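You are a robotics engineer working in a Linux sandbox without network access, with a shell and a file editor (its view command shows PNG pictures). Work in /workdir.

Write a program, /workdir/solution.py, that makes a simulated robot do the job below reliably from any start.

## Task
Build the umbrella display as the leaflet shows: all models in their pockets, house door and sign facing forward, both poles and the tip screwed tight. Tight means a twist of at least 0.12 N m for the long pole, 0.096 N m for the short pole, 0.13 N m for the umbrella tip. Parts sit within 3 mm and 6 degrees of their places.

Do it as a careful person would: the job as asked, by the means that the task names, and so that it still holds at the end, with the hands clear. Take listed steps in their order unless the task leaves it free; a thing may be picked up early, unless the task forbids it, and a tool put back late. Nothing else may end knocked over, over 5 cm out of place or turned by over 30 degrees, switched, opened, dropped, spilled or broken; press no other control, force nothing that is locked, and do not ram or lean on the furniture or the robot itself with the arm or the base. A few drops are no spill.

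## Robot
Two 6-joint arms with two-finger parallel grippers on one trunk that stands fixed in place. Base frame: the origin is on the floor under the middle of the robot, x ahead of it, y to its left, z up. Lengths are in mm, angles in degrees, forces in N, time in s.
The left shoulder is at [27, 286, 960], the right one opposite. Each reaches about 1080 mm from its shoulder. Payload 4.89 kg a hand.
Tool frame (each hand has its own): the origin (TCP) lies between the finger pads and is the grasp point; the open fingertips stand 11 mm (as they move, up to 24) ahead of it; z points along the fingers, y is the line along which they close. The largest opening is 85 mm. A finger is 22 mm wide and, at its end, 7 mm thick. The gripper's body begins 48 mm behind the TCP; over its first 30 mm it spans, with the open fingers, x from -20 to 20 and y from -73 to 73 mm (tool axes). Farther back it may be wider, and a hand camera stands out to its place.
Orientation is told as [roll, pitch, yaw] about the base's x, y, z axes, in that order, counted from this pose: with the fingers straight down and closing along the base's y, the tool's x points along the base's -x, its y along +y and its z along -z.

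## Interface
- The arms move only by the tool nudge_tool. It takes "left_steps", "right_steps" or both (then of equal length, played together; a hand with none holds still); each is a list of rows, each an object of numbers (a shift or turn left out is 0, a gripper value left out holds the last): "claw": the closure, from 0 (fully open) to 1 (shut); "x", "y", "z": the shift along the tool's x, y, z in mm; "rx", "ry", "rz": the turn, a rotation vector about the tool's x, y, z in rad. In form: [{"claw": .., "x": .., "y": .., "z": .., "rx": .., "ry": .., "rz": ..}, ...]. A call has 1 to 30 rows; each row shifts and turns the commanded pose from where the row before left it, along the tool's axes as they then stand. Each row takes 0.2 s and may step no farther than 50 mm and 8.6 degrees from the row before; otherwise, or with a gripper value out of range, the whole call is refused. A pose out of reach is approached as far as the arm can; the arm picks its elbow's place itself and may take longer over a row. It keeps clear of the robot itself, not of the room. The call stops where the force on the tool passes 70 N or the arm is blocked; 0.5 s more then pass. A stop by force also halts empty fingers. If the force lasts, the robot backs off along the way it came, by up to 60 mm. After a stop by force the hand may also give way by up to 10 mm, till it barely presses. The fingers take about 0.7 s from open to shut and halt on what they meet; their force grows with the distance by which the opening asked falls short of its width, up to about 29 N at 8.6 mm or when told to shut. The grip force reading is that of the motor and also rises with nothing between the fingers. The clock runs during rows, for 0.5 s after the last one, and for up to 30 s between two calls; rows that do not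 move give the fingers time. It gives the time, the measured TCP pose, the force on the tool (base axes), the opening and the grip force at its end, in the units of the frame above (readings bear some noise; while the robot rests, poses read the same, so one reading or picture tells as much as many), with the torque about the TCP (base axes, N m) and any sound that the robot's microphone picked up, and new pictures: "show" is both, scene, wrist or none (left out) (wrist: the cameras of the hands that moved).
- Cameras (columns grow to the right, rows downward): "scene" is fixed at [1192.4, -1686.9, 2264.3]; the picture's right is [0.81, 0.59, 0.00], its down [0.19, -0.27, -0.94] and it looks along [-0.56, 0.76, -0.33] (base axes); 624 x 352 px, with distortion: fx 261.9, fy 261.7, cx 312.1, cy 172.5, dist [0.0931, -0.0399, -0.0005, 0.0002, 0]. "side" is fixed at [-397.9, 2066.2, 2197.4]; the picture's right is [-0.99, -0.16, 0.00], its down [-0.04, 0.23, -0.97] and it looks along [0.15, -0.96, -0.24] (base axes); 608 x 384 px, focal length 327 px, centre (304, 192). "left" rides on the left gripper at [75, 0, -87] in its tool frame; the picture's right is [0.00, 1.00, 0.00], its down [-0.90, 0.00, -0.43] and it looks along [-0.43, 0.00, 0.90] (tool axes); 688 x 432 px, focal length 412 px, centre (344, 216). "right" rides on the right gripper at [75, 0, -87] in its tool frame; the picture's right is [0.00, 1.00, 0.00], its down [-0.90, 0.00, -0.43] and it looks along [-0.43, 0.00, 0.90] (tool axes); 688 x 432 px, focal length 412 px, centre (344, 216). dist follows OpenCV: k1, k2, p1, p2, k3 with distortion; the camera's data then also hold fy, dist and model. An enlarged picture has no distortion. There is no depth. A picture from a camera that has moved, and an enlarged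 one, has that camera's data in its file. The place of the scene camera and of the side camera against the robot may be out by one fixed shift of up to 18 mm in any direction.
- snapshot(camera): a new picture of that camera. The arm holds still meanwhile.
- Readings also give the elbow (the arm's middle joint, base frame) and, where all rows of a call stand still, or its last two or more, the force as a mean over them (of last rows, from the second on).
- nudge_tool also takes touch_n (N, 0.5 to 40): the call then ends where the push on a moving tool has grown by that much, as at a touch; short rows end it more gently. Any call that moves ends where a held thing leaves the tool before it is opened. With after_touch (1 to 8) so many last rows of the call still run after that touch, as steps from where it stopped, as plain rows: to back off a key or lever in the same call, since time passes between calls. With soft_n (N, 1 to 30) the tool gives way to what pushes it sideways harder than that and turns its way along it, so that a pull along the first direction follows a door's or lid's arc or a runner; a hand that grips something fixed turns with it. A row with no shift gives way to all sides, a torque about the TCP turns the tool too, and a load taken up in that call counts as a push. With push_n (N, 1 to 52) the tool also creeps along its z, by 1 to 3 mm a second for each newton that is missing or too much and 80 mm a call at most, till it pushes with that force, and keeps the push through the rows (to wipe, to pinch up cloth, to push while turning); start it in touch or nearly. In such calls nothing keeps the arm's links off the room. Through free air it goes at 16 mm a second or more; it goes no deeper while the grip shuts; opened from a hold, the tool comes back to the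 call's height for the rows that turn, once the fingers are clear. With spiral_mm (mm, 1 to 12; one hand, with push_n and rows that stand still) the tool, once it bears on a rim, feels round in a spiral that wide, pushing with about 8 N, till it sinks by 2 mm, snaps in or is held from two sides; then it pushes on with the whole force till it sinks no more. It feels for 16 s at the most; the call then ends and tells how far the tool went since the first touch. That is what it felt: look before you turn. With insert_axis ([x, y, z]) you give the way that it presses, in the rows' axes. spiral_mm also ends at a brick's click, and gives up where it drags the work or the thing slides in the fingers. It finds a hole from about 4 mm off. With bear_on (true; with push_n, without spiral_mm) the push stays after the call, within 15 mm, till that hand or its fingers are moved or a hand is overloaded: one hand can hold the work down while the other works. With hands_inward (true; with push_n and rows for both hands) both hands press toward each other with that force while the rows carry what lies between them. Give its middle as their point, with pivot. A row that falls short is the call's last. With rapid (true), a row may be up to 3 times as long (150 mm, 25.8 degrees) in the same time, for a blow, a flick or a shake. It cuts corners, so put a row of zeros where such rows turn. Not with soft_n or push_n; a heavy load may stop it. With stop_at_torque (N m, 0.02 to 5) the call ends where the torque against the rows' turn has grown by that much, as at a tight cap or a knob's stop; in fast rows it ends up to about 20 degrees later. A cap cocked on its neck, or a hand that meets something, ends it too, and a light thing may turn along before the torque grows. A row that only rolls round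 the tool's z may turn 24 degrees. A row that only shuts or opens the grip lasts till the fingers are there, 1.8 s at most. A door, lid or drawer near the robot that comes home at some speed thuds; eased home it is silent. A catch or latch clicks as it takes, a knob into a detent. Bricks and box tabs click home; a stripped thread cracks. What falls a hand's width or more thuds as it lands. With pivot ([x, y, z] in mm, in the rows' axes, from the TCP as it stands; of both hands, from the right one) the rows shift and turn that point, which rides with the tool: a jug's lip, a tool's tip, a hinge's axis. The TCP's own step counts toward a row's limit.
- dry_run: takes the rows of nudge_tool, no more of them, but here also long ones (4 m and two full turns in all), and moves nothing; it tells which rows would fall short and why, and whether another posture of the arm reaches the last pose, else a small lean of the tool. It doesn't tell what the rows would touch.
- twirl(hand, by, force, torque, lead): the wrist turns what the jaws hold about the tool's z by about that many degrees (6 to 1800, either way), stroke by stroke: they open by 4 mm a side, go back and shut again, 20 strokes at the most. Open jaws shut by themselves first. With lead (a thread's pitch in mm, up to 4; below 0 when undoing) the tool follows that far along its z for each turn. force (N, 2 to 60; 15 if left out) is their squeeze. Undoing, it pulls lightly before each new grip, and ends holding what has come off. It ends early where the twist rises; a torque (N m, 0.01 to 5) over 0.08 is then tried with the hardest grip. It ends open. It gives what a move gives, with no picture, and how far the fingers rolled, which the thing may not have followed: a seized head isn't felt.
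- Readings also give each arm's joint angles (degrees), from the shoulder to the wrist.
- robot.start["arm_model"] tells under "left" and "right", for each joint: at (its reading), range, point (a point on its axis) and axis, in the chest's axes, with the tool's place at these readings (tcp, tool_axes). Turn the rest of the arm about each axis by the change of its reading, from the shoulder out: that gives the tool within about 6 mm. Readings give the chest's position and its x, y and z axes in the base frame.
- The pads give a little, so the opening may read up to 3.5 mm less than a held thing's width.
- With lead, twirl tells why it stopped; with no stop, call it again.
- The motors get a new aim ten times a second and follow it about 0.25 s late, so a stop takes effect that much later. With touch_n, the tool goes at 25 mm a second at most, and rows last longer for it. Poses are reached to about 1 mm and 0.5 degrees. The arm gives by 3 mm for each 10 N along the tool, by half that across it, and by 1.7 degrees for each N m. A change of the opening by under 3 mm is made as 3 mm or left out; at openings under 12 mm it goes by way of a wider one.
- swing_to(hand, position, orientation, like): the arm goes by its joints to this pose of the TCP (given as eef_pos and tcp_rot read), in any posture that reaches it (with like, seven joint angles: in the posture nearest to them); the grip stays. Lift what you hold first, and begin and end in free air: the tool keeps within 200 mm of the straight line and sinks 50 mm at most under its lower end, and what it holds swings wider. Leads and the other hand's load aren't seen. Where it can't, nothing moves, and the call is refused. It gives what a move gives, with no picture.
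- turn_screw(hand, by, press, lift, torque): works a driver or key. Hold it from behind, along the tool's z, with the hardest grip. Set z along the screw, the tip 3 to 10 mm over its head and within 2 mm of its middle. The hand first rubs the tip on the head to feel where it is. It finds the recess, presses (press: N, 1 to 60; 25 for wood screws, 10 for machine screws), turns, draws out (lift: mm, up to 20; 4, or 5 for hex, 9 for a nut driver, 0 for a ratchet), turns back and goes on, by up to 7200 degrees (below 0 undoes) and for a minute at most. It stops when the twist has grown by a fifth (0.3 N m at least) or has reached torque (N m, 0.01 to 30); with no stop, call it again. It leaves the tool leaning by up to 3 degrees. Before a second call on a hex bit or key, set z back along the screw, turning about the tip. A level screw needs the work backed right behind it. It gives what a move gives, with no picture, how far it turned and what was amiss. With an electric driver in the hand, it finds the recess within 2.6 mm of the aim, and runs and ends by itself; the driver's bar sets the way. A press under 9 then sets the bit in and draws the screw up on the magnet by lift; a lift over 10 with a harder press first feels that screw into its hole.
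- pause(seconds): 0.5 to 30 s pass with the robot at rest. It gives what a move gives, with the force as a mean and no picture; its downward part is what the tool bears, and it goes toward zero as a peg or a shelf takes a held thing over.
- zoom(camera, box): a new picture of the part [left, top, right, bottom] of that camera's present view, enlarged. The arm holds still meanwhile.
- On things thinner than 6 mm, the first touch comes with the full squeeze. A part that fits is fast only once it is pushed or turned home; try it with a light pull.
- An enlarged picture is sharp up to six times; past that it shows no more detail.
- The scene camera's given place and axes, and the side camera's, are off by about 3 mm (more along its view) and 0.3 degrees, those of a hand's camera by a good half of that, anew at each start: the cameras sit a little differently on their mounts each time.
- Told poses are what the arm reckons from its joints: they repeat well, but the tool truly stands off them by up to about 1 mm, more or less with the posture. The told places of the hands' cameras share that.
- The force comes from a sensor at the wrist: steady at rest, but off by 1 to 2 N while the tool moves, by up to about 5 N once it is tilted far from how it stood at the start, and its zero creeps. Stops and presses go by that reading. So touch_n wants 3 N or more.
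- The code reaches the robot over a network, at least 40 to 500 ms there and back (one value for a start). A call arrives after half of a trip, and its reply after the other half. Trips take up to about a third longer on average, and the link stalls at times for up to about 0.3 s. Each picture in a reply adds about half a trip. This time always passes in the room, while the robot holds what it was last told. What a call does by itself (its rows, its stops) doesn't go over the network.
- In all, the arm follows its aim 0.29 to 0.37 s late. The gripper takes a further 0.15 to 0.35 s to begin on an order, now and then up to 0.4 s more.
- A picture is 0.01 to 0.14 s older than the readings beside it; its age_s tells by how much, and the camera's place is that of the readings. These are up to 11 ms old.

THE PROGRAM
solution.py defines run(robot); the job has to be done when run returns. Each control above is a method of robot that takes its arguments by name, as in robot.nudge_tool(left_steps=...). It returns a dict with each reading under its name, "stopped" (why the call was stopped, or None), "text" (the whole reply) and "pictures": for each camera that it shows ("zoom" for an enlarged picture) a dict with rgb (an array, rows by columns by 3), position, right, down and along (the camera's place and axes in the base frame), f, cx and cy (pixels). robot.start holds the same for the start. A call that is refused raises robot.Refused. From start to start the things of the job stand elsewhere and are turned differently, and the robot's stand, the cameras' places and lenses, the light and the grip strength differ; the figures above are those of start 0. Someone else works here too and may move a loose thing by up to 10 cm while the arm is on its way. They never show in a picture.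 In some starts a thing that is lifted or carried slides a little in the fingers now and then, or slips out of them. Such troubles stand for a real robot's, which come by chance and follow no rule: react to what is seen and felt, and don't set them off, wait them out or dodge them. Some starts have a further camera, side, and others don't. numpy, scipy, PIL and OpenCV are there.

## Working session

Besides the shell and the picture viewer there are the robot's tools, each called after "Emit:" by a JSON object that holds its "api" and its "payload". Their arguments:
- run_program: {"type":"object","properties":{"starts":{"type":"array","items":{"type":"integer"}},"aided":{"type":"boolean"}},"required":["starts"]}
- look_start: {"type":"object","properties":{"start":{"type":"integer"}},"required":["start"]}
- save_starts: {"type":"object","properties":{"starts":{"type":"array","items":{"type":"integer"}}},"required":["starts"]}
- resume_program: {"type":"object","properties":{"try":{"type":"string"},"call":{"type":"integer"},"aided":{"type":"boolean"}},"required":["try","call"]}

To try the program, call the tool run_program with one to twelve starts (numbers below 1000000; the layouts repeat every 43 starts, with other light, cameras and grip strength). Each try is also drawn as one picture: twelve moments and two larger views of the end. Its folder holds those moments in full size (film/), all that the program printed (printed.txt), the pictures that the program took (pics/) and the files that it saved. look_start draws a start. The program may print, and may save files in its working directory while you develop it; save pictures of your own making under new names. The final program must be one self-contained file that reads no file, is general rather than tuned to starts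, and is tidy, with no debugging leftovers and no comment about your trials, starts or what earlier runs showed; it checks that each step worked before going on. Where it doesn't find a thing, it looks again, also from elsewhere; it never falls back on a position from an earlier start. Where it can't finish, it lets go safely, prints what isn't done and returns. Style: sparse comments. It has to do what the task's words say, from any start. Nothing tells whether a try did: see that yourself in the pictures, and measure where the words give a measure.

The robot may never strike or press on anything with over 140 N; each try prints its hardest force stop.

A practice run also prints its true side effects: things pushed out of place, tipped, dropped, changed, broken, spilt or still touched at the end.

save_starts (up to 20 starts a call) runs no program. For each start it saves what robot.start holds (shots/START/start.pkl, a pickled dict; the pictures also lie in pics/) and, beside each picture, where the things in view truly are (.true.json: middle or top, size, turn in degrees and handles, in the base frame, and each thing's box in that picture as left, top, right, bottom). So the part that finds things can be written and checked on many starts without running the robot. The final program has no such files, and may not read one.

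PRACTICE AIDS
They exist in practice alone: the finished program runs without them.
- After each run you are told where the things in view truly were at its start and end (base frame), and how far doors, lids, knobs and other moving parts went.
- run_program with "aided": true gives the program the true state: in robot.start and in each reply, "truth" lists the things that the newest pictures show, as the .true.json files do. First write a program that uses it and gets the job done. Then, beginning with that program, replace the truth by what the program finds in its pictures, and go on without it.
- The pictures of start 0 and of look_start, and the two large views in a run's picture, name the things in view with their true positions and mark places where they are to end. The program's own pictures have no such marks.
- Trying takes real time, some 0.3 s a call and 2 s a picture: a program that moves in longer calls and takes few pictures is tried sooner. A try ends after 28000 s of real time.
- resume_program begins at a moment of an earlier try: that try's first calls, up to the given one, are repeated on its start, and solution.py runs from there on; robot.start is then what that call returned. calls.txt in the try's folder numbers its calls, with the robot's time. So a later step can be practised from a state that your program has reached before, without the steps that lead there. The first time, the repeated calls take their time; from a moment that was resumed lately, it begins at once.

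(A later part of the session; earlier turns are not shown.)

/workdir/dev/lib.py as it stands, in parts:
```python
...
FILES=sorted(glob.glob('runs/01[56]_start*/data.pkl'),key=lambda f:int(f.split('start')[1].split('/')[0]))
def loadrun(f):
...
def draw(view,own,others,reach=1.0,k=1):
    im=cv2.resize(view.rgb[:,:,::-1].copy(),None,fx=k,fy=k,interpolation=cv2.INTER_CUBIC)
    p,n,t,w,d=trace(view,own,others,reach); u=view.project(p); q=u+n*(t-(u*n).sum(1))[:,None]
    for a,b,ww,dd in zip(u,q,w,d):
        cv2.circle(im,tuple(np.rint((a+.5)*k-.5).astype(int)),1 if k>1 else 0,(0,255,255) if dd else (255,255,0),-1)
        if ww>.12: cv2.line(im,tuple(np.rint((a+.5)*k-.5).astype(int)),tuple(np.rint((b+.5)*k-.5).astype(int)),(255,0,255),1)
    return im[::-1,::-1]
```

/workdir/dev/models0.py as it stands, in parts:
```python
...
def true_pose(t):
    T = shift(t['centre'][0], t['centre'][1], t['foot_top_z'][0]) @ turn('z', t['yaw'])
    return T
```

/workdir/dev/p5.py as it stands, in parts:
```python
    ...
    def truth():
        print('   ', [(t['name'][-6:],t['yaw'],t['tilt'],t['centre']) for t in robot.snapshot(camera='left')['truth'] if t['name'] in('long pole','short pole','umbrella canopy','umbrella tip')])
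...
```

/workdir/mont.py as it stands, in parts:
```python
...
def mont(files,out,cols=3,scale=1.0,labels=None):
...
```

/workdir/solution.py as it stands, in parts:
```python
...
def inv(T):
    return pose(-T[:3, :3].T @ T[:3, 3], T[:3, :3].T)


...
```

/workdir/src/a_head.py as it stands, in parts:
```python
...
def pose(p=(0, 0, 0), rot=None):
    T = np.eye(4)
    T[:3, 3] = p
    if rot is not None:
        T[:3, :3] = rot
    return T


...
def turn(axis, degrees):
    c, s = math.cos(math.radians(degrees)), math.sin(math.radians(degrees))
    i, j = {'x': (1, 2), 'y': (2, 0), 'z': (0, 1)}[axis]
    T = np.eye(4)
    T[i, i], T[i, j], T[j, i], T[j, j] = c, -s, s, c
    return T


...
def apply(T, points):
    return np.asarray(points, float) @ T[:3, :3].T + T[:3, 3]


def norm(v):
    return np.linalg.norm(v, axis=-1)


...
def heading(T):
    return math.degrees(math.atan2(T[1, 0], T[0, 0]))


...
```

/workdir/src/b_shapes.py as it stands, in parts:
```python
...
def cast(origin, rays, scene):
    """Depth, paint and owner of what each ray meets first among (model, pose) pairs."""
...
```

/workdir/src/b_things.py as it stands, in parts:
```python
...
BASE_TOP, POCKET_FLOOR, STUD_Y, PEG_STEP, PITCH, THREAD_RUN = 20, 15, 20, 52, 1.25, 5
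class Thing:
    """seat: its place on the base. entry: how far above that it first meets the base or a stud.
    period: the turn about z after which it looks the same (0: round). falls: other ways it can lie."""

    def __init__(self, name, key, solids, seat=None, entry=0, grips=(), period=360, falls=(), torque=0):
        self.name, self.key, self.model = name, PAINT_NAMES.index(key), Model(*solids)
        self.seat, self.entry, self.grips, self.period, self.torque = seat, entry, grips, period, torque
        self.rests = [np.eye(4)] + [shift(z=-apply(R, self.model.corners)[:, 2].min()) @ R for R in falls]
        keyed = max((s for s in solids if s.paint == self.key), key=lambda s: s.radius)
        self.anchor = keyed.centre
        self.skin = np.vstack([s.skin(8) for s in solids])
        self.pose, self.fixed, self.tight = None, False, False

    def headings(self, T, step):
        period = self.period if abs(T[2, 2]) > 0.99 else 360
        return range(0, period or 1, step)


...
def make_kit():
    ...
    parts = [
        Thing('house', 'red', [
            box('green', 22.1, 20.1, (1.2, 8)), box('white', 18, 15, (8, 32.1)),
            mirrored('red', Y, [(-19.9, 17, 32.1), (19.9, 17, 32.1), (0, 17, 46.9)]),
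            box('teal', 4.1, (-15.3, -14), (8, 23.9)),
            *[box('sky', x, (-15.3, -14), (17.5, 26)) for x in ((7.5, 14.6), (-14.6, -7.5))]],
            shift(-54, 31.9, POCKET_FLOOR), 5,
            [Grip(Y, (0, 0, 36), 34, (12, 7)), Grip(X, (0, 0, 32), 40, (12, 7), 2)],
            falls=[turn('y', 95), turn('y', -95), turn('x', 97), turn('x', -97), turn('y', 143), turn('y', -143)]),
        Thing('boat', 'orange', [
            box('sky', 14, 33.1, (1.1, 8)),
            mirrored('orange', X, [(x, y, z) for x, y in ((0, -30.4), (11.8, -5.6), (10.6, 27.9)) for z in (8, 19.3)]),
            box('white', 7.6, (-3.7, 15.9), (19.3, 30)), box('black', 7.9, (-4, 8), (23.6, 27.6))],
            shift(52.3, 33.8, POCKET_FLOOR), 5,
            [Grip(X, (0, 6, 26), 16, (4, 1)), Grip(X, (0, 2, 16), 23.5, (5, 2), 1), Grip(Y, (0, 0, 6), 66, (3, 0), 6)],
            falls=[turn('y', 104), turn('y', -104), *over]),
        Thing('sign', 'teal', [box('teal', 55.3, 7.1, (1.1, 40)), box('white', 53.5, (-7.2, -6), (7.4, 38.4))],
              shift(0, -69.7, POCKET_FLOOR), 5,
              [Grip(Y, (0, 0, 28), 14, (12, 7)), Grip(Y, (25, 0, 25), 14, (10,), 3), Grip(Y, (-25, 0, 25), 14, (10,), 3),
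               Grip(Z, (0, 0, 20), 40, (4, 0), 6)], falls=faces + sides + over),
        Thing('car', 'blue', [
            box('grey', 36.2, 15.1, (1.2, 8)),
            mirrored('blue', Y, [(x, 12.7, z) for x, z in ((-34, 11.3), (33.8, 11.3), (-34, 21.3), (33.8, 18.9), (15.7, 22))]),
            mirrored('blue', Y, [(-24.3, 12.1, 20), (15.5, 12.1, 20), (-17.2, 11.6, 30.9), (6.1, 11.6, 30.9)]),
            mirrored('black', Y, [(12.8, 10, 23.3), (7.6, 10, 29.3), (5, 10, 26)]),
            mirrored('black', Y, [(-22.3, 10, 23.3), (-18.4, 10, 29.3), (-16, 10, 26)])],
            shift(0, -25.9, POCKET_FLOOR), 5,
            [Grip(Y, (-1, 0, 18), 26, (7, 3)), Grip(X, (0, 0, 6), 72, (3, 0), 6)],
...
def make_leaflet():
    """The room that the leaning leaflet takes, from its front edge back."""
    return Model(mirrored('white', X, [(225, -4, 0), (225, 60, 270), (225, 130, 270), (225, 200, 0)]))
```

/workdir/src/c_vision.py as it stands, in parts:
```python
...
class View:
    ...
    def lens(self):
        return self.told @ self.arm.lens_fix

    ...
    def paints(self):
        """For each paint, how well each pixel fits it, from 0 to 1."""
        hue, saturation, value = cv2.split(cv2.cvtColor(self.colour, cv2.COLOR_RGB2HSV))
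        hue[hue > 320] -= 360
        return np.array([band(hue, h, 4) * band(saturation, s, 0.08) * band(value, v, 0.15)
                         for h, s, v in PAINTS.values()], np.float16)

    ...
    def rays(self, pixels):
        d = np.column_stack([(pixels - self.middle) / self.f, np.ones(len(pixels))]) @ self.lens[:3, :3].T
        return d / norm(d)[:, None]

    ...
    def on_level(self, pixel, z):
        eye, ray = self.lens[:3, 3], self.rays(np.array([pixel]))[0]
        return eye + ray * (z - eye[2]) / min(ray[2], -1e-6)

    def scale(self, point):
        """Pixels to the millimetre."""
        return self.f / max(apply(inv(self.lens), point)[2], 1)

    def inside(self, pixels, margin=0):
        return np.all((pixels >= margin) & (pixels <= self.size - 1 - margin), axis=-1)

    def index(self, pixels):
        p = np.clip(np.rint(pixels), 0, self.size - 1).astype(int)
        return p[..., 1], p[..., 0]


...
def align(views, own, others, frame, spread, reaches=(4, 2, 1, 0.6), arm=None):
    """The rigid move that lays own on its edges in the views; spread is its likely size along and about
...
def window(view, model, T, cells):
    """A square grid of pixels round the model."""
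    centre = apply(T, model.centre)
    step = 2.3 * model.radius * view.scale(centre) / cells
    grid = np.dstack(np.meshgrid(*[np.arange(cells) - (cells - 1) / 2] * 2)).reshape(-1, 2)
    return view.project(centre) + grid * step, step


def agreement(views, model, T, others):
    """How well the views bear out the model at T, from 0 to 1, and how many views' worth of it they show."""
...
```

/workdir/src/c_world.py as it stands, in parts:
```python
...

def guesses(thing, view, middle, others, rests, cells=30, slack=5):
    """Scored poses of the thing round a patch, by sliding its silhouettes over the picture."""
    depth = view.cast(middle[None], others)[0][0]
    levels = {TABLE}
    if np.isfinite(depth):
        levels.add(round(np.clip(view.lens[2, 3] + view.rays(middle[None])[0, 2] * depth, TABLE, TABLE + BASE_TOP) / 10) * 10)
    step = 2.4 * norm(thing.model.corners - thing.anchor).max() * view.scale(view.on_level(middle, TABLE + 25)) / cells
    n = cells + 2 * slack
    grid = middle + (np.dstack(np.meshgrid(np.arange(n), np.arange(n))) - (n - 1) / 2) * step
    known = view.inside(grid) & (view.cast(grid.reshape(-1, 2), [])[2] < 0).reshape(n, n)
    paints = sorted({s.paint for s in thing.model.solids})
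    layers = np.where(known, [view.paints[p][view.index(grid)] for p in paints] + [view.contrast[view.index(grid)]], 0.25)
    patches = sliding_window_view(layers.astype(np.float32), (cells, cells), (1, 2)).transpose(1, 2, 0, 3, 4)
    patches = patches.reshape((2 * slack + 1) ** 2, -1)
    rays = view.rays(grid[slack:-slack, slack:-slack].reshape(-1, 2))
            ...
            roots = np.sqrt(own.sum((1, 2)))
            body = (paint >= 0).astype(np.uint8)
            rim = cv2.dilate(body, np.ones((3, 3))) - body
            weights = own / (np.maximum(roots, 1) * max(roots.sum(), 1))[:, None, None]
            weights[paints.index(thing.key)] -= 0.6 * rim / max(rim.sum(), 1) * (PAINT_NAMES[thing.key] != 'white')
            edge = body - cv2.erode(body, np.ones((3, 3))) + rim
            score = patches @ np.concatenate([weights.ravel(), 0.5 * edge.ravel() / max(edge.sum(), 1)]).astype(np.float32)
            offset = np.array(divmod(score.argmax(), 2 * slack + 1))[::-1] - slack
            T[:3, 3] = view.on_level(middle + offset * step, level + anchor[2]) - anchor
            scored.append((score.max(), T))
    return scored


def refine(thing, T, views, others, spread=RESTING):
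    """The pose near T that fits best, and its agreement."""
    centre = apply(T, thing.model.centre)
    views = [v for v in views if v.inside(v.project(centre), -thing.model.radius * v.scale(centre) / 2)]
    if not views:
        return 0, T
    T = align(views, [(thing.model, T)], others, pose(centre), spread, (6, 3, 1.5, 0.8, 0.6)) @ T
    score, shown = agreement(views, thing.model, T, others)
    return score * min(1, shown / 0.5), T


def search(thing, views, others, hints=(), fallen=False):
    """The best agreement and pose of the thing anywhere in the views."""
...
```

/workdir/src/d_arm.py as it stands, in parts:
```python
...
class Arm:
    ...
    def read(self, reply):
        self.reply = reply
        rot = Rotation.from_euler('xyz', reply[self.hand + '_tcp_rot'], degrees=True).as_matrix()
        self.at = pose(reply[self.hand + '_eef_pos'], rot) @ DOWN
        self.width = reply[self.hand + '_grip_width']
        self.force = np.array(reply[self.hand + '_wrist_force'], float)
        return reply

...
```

View /workdir/pics/m.png

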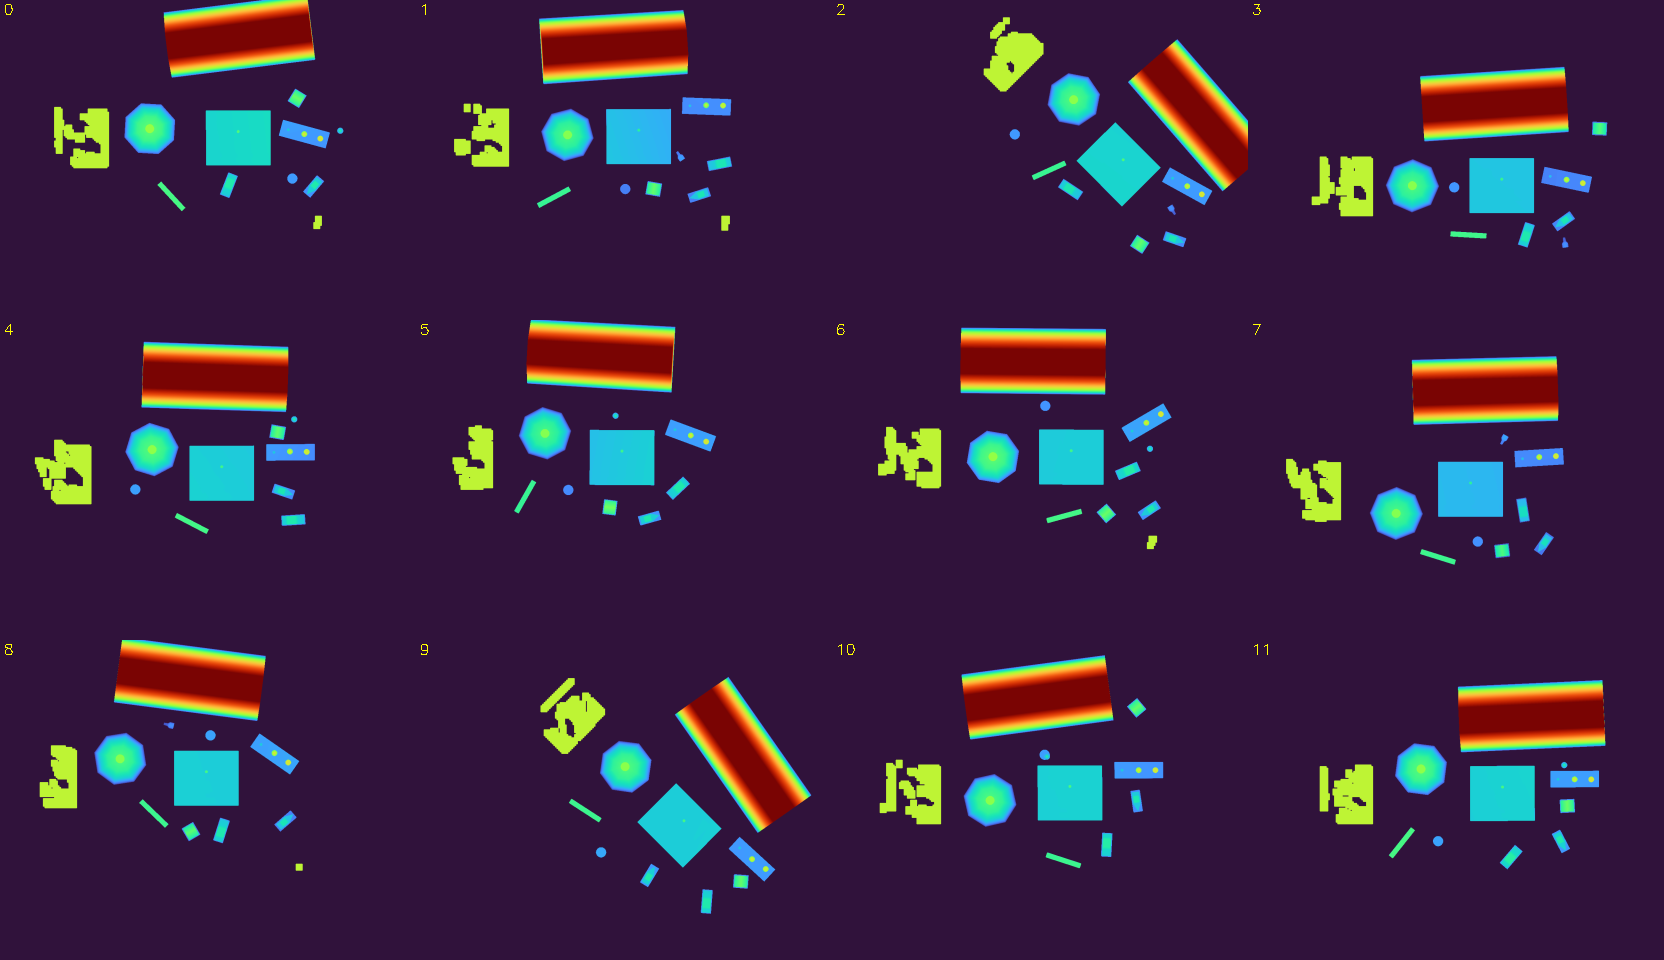

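```bash
cd /workdir
cat > dev/t_close.py <<'E'
exec(open('dev/lib.py').read())
NAME={'house':'display house','boat':'display boat','sign':'display sign','car':'display car','foot ring':'foot ring','long pole':'long pole','short pole':'short pole','canopy':'umbrella canopy','tip':'umbrella tip'}
base,board,parts=make_kit(); K={p.name:p for p in parts}
RUNS=[loadrun(f) for f in FILES]
for r in RUNS:
    T=true_pose(r.truth['display base']); L,R=r.arms['left'],r.arms['right']
    T=align(r.views['base'],[(base.model,T)],[],T,(2,2,.2,.05,.05,1),(4,2,1,.6,.6),L)@T
    align([v for v in r.views['survey'] if v.arm is R],[(base.model,T)],[],T,(.01,)*6,(4,2,1,.6),R); r.base=T
for n in sys.argv[1:]:
    p=K[n]; line=n+': '; t0=time.time()
    for r in RUNS:
        sc=[(base.model,r.base)]+([(board.model,true_pose(r.truth['pole board']))] if 'pole board' in r.truth else [])
        for v in r.views.get(NAME[n],[]):
            # shrink zoom to native resolution
            k=412.4/v.f; v.rgb=cv2.resize(v.rgb,None,fx=k,fy=k,interpolation=cv2.INTER_AREA); k=v.rgb.shape[1]/688; v.f*=k; v.middle=(v.middle+.5)*k-.5; v.size=np.array(v.rgb.shape[1::-1])
            t=r.truth[NAME[n]]
            q,T=search(p,[v],sc,[],n=='tip')
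            if T is None: line+='NONE '; continue
            e=norm(apply(T,p.model.centre)-t['centre']); a=((heading(T)-t['yaw']+p.period/2)%p.period-p.period/2) if p.period else 0
            q2=refine(p,T@turn('z',180),[v],sc)[0] if p.period==360 else 0
            line+='%.2f%s%s '%(q,'/%.2f'%q2 if q2 else '','' if e<2.5 and abs(a)<2 else '!!(%s %.0f,%.0f)'%(r.name,e,a))
    print(line,'%.1fs'%(time.time()-t0))
E
python dev/t_close.py house boat sign car 'foot ring' 'long pole' 'short pole' canopy tip
```

```text
house: 0.94/0.93!!(start0 1,180) 0.94/0.83!!(start0 0,-180) 0.95/0.89 0.92/0.64 0.98/0.97!!(start2 3,-0) 0.91/0.92!!(start2 2,-180) 0.75/0.64!!(start3 1,-180) 0.86/0.80 0.92/0.86!!(start4 2,-180) 0.93/0.89 0.89/0.89!!(start6 1,-180) 0.92/0.89!!(start6 2,-180) 0.90/0.89!!(start7 2,179) 0.97/0.63 0.83/0.82!!(start9 1,-180) 0.97/0.58 0.82/0.81!!(start16 1,180) 0.96/0.85 0.76/0.76!!(start19 2,180) 0.87/0.84 0.85/0.82 0.93/0.69 0.97/0.65  5.8s
boat: 0.76/0.23!!(start0 3,-0) 0.74/0.21 0.78/0.22 0.80/0.22 0.75/0.21 0.81/0.25 0.76/0.27 0.68/0.20 0.83/0.29 0.77/0.24 0.81/0.31 0.81/0.24!!(start7 4,-0) 0.83/0.27!!(start7 3,-0) 0.78/0.21 0.79/0.28 0.79/0.23 0.84/0.29!!(start16 3,-1) 0.71/0.20 0.79/0.23 0.73/0.27 0.82/0.27 0.81/0.22 0.77/0.30  5.7s
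sign: 0.95/0.83 0.98/0.39 0.78/0.44 0.99/0.25 0.97/0.24 0.98/0.23 0.86/0.56 0.80/0.49 0.96/0.62 0.86/0.49 0.94/0.79 0.98/0.22 0.89/0.63 0.99/0.24 0.91/0.70 0.82/0.48 0.99/0.27 0.93/0.59 0.98/0.44 0.96/0.24 0.86/0.50 0.95/0.58 0.98/0.25  6.1s
car: 0.75/0.35 0.75/0.36 0.71/0.47 0.68/0.45 0.86/0.43 0.73/0.44 0.74/0.39 0.64/0.37 0.72/0.43 0.74/0.42!!(start4 3,0) 0.73/0.34 0.77/0.50 0.74/0.49!!(start7 3,-0) 0.76/0.41 0.77/0.44 0.57/0.38 0.76/0.38 0.64/0.47 0.80/0.44!!(start19 3,0) 0.82/0.46 0.67/0.42 0.69/0.40 0.65/0.33 0.75/0.49  6.6s
foot ring: 0.91 0.91 0.81 0.95 0.90 0.95 0.91 0.50 0.88 0.94 0.91 0.95 0.89 0.91 0.90 0.96 0.87 0.97 0.89 0.95 0.86 0.97 0.91 0.94  0.7s
long pole: 0.71!!(start0 10,0) 0.91!!(start0 13,0) 0.66!!(start1 11,0) 0.57!!(start1 15,0) 0.53!!(start2 12,0) 0.58!!(start2 16,0) 0.62!!(start3 10,0) 0.90 0.69!!(start4 12,0) 0.57!!(start4 14,0) 0.68!!(start6 10,0) 0.88 0.59!!(start7 10,0) 0.73!!(start7 13,0) 0.75!!(start9 11,0) 0.94 0.81 0.96!!(start16 12,0) 0.53!!(start19 11,0) 0.57!!(start19 16,0) 0.66!!(start23 3,0) 0.57!!(start23 15,0) 0.78!!(start27 4,0) 0.56!!(start27 17,0)  1.5s
short pole: 0.80!!(start0 10,0) 0.71!!(start0 12,0) 0.87!!(start1 11,0) 0.81!!(start1 11,0) 0.88 0.69!!(start2 15,0) 0.87!!(start3 10,0) 0.90!!(start3 9,0) 0.84!!(start4 12,0) 0.96 0.82!!(start6 11,0) 0.97 0.87!!(start7 10,0) 0.95!!(start7 3,0) 0.88 0.94 0.93 0.94 0.60!!(start19 12,0) 0.56!!(start19 14,0) 0.94 0.88!!(start23 11,0) 0.69!!(start27 12,0) 0.68!!(start27 14,0)  2.7s
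canopy: 0.95 0.88 0.96 0.97 0.97 0.96 0.99 0.97 0.98 0.97 0.97 0.97 0.97 0.94 0.98 0.98 0.97 0.98 0.89 0.97 0.95 0.89 0.97 0.97  6.8s
tip: 0.86 0.90 0.95!!(start1 10,0) 0.90!!(start1 12,0) 0.86!!(start2 10,0) 0.77!!(start2 14,0) 0.96!!(start3 9,0) 0.91!!(start3 15,0) 0.86!!(start4 3,0) 0.87 0.86!!(start6 17,0) 0.90!!(start6 11,0) 0.98!!(start7 9,0) 0.75!!(start7 10,0) 0.90!!(start9 9,0) 0.78!!(start9 12,0) 0.97!!(start16 9,0) 0.87!!(start16 11,0) 0.89!!(start19 9,0) 0.62!!(start19 12,0) 0.95!!(start23 10,0) 0.74!!(start23 12,0) 0.79!!(start27 11,0) 0.83!!(start27 15,0)  6.8s
```

```bash
cd /workdir; cat > /tmp/t.py <<'E'
exec(open('dev/t_close.py').read().split('for n in sys.argv')[0])
p=K['tip']; ims=[]
for r in RUNS[1:5]:
    for v in r.views['umbrella tip']:
        q,T=search(p,[v],[],[],True); t=r.truth['umbrella tip']
        print(r.name,round(q,2),apply(T,p.model.centre),t['centre'],T[:3,2],t['yaw']); ims.append(draw(v,[(p.model,T)],[]))
mont(ims[:4],'pics/m.png',4,.5)
E
python /tmp/t.py
```

```text
start1 0.78 [707.18  23.18 740.28] [710.0, 27.0, 749.0] [0.83 0.55 0.  ] 19.0
start1 0.64 [717.42  27.33 740.44] [710.0, 27.0, 749.0] [0.84 0.54 0.  ] 19.0
start2 0.71 [ 550.43 -210.49  740.23] [545.0, -211.0, 749.0] [-0.86 -0.5  -0.  ] 147.0
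start2 0.67 [ 553.08 -209.09  740.21] [545.0, -211.0, 749.0] [-0.85 -0.53  0.  ] 147.0
start3 0.77 [ 440.64 -139.67  740.3 ] [441.0, -141.0, 749.0] [0.98 0.18 0.  ] 14.0
start3 0.78 [ 447.26 -142.85  740.4 ] [441.0, -141.0, 749.0] [0.98 0.2  0.  ] 14.0
start4 0.81 [886.01 -73.73 754.89] [889.0, -73.0, 755.0] [0.   0.01 1.  ] 17.0
start4 0.81 [888.87 -72.23 754.87] [889.0, -73.0, 755.0] [-0. -0.  1.] 17.0
```

```bash
cd /workdir; python - <<'E'
s=open('src/c_world.py').read()
s=s.replace('''    depth = view.cast(middle[None], others)[0][0]
    levels = {TABLE}
    if np.isfinite(depth):
        levels.add(round(np.clip(view.lens[2, 3] + view.rays(middle[None])[0, 2] * depth, TABLE, TABLE + BASE_TOP) / 10) * 10)
''','''    levels = {TABLE} | {support(view.on_level(middle, TABLE + z), others) for z in (15, 30, 45)}
''')
s=s.replace('''            T[:3, 3] = view.on_level(middle + offset * step, level + anchor[2]) - anchor
            scored.append((score.max(), T))
''','''            T = pose(view.on_level(middle + offset * step, level + anchor[2]) - apply(T, thing.anchor)) @ T
            scored.append((score.max() - 0.15 * (support(apply(T, thing.model.centre), others) != level), T))
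''')
s=s.replace('''def guesses(''','''def support(point, scene):
    """The level of the table, the pole board or the base at this point."""
    for model, T in scene:
        slab = model.solids[0].corners
        if len(slab) == 8 and slab[:, 2].max() <= BASE_TOP and slab[:, 0].max() > 70:
            if np.all(abs(apply(inv(T), point)[:2]) < slab[:, :2].max(0)):
                return TABLE + round(slab[:, 2].max())
    return TABLE


def guesses(''')
s=s.replace('''def refine(''','''def facing(thing, T, views, others):
    """Square millimetres of picture that speak for T rather than T turned half round, less those against."""
    vote = 0
    for view in views:
        pixels, step = window(view, thing.model, T, 90)
        pixels = pixels[view.inside(pixels)]
        (_, a, first), (_, b, second) = (view.cast(pixels, [(thing.model, U)] + others) for U in (T, T @ turn('z', 180)))
        differ = (first == 0) & (second == 0) & (a != b)
        cells = view.index(pixels[differ])
        like = view.paints[(a[differ], *cells)].astype(float) - view.paints[(b[differ], *cells)]
        vote += like.sum() * (step / view.scale(T[:3, 3])) ** 2
    return vote


def refine(''')
s=s.replace('''    score, shown = agreement(views, thing.model, T, others)
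    return score * min''','''    if thing.two_faced and facing(thing, T, views, others) < -5:
        T = T @ turn('z', 180)
    score, shown = agreement(views, thing.model, T, others)
    return score * min''')
open('src/c_world.py','w').write(s)
s=open('src/b_things.py').read()
s=s.replace("falls=(), torque=0):","falls=(), torque=0,\n                 two_faced=False):").replace("        self.rests = [","        self.two_faced = two_faced\n        self.rests = [")
s=s.replace("turn('y', -143)]),","turn('y', -143)],\n            two_faced=True),").replace("falls=faces + sides + over),","falls=faces + sides + over, two_faced=True),")
s=s.replace("falls: other ways it can lie.\"\"\"","falls: other ways it can lie.\n    two_faced: only its paint tells front from back.\"\"\"")
s=s.replace("(225, 60, 270), (225, 130, 270)","(225, 115, 270), (225, 150, 270)")
open('src/b_things.py','w').write(s)
s=open('dev/t_close.py').read()
s=s.replace("q2=refine(p,T@turn('z',180),[v],sc)[0] if p.period==360 else 0","q2=facing(p,T,[v],sc) if p.two_faced else 0").replace("/%.2f'%q2","/%.0f'%q2").replace("e<2.5","e<3.5")
open('dev/t_close.py','w').write(s)
E
python dev/t_close.py house sign 'long pole' 'short pole' tip
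```

```text
house: 0.94!!(start0 1,180) 0.94/6!!(start0 0,-180) 0.95/5 0.92/108 0.98 0.91/32 0.67/18 0.86/139 0.92/2!!(start4 2,-180) 0.94/53 0.89/51 0.90/36 0.90!!(start7 2,179) 0.97/150 0.82/6 0.97/198 0.81/31 0.96/15 0.76!!(start19 2,180) 0.88/117 0.85/96 0.93/82 0.97/151  7.6s
sign: 0.95/289 0.98/2625 0.78/804 0.99/2497 0.97/1288 0.98/1416 0.86/1261 0.80/1803 0.96/1249 0.86/1999 0.94/378 0.98/2027 0.89/195 0.99/2603 0.92/601 0.82/970 0.99/2397 0.93/1282 0.98/2591 0.96/1171 0.86/1125 0.95/1332 0.98/2474  7.0s
long pole: 0.76 0.91!!(start0 13,0) 0.68 0.91 0.75 0.95 0.68 0.90 0.70 0.94 0.74 0.88 0.73 0.92 0.85 0.94 0.81 0.96 0.68 0.94 0.66 0.92 0.78!!(start27 4,0) 0.92  1.6s
short pole: 0.96 0.93 0.94 0.98 0.88 0.51!!(start2 43,0) 0.96 0.95 0.92 0.96 0.89 0.97 0.95 0.95 0.88 0.94 0.93 0.94 0.90 0.63!!(start19 6,0) 0.94 0.94 0.86 0.63!!(start27 7,0)  3.1s
tip: 0.86 0.90 0.95 0.95 0.84 0.81 0.93 0.94 0.86 0.87 0.86 0.98 0.91 0.94 0.91 0.96 0.93!!(start16 18,0) 0.93 0.92 0.89 0.97 0.92 0.81 0.85  5.8s
```

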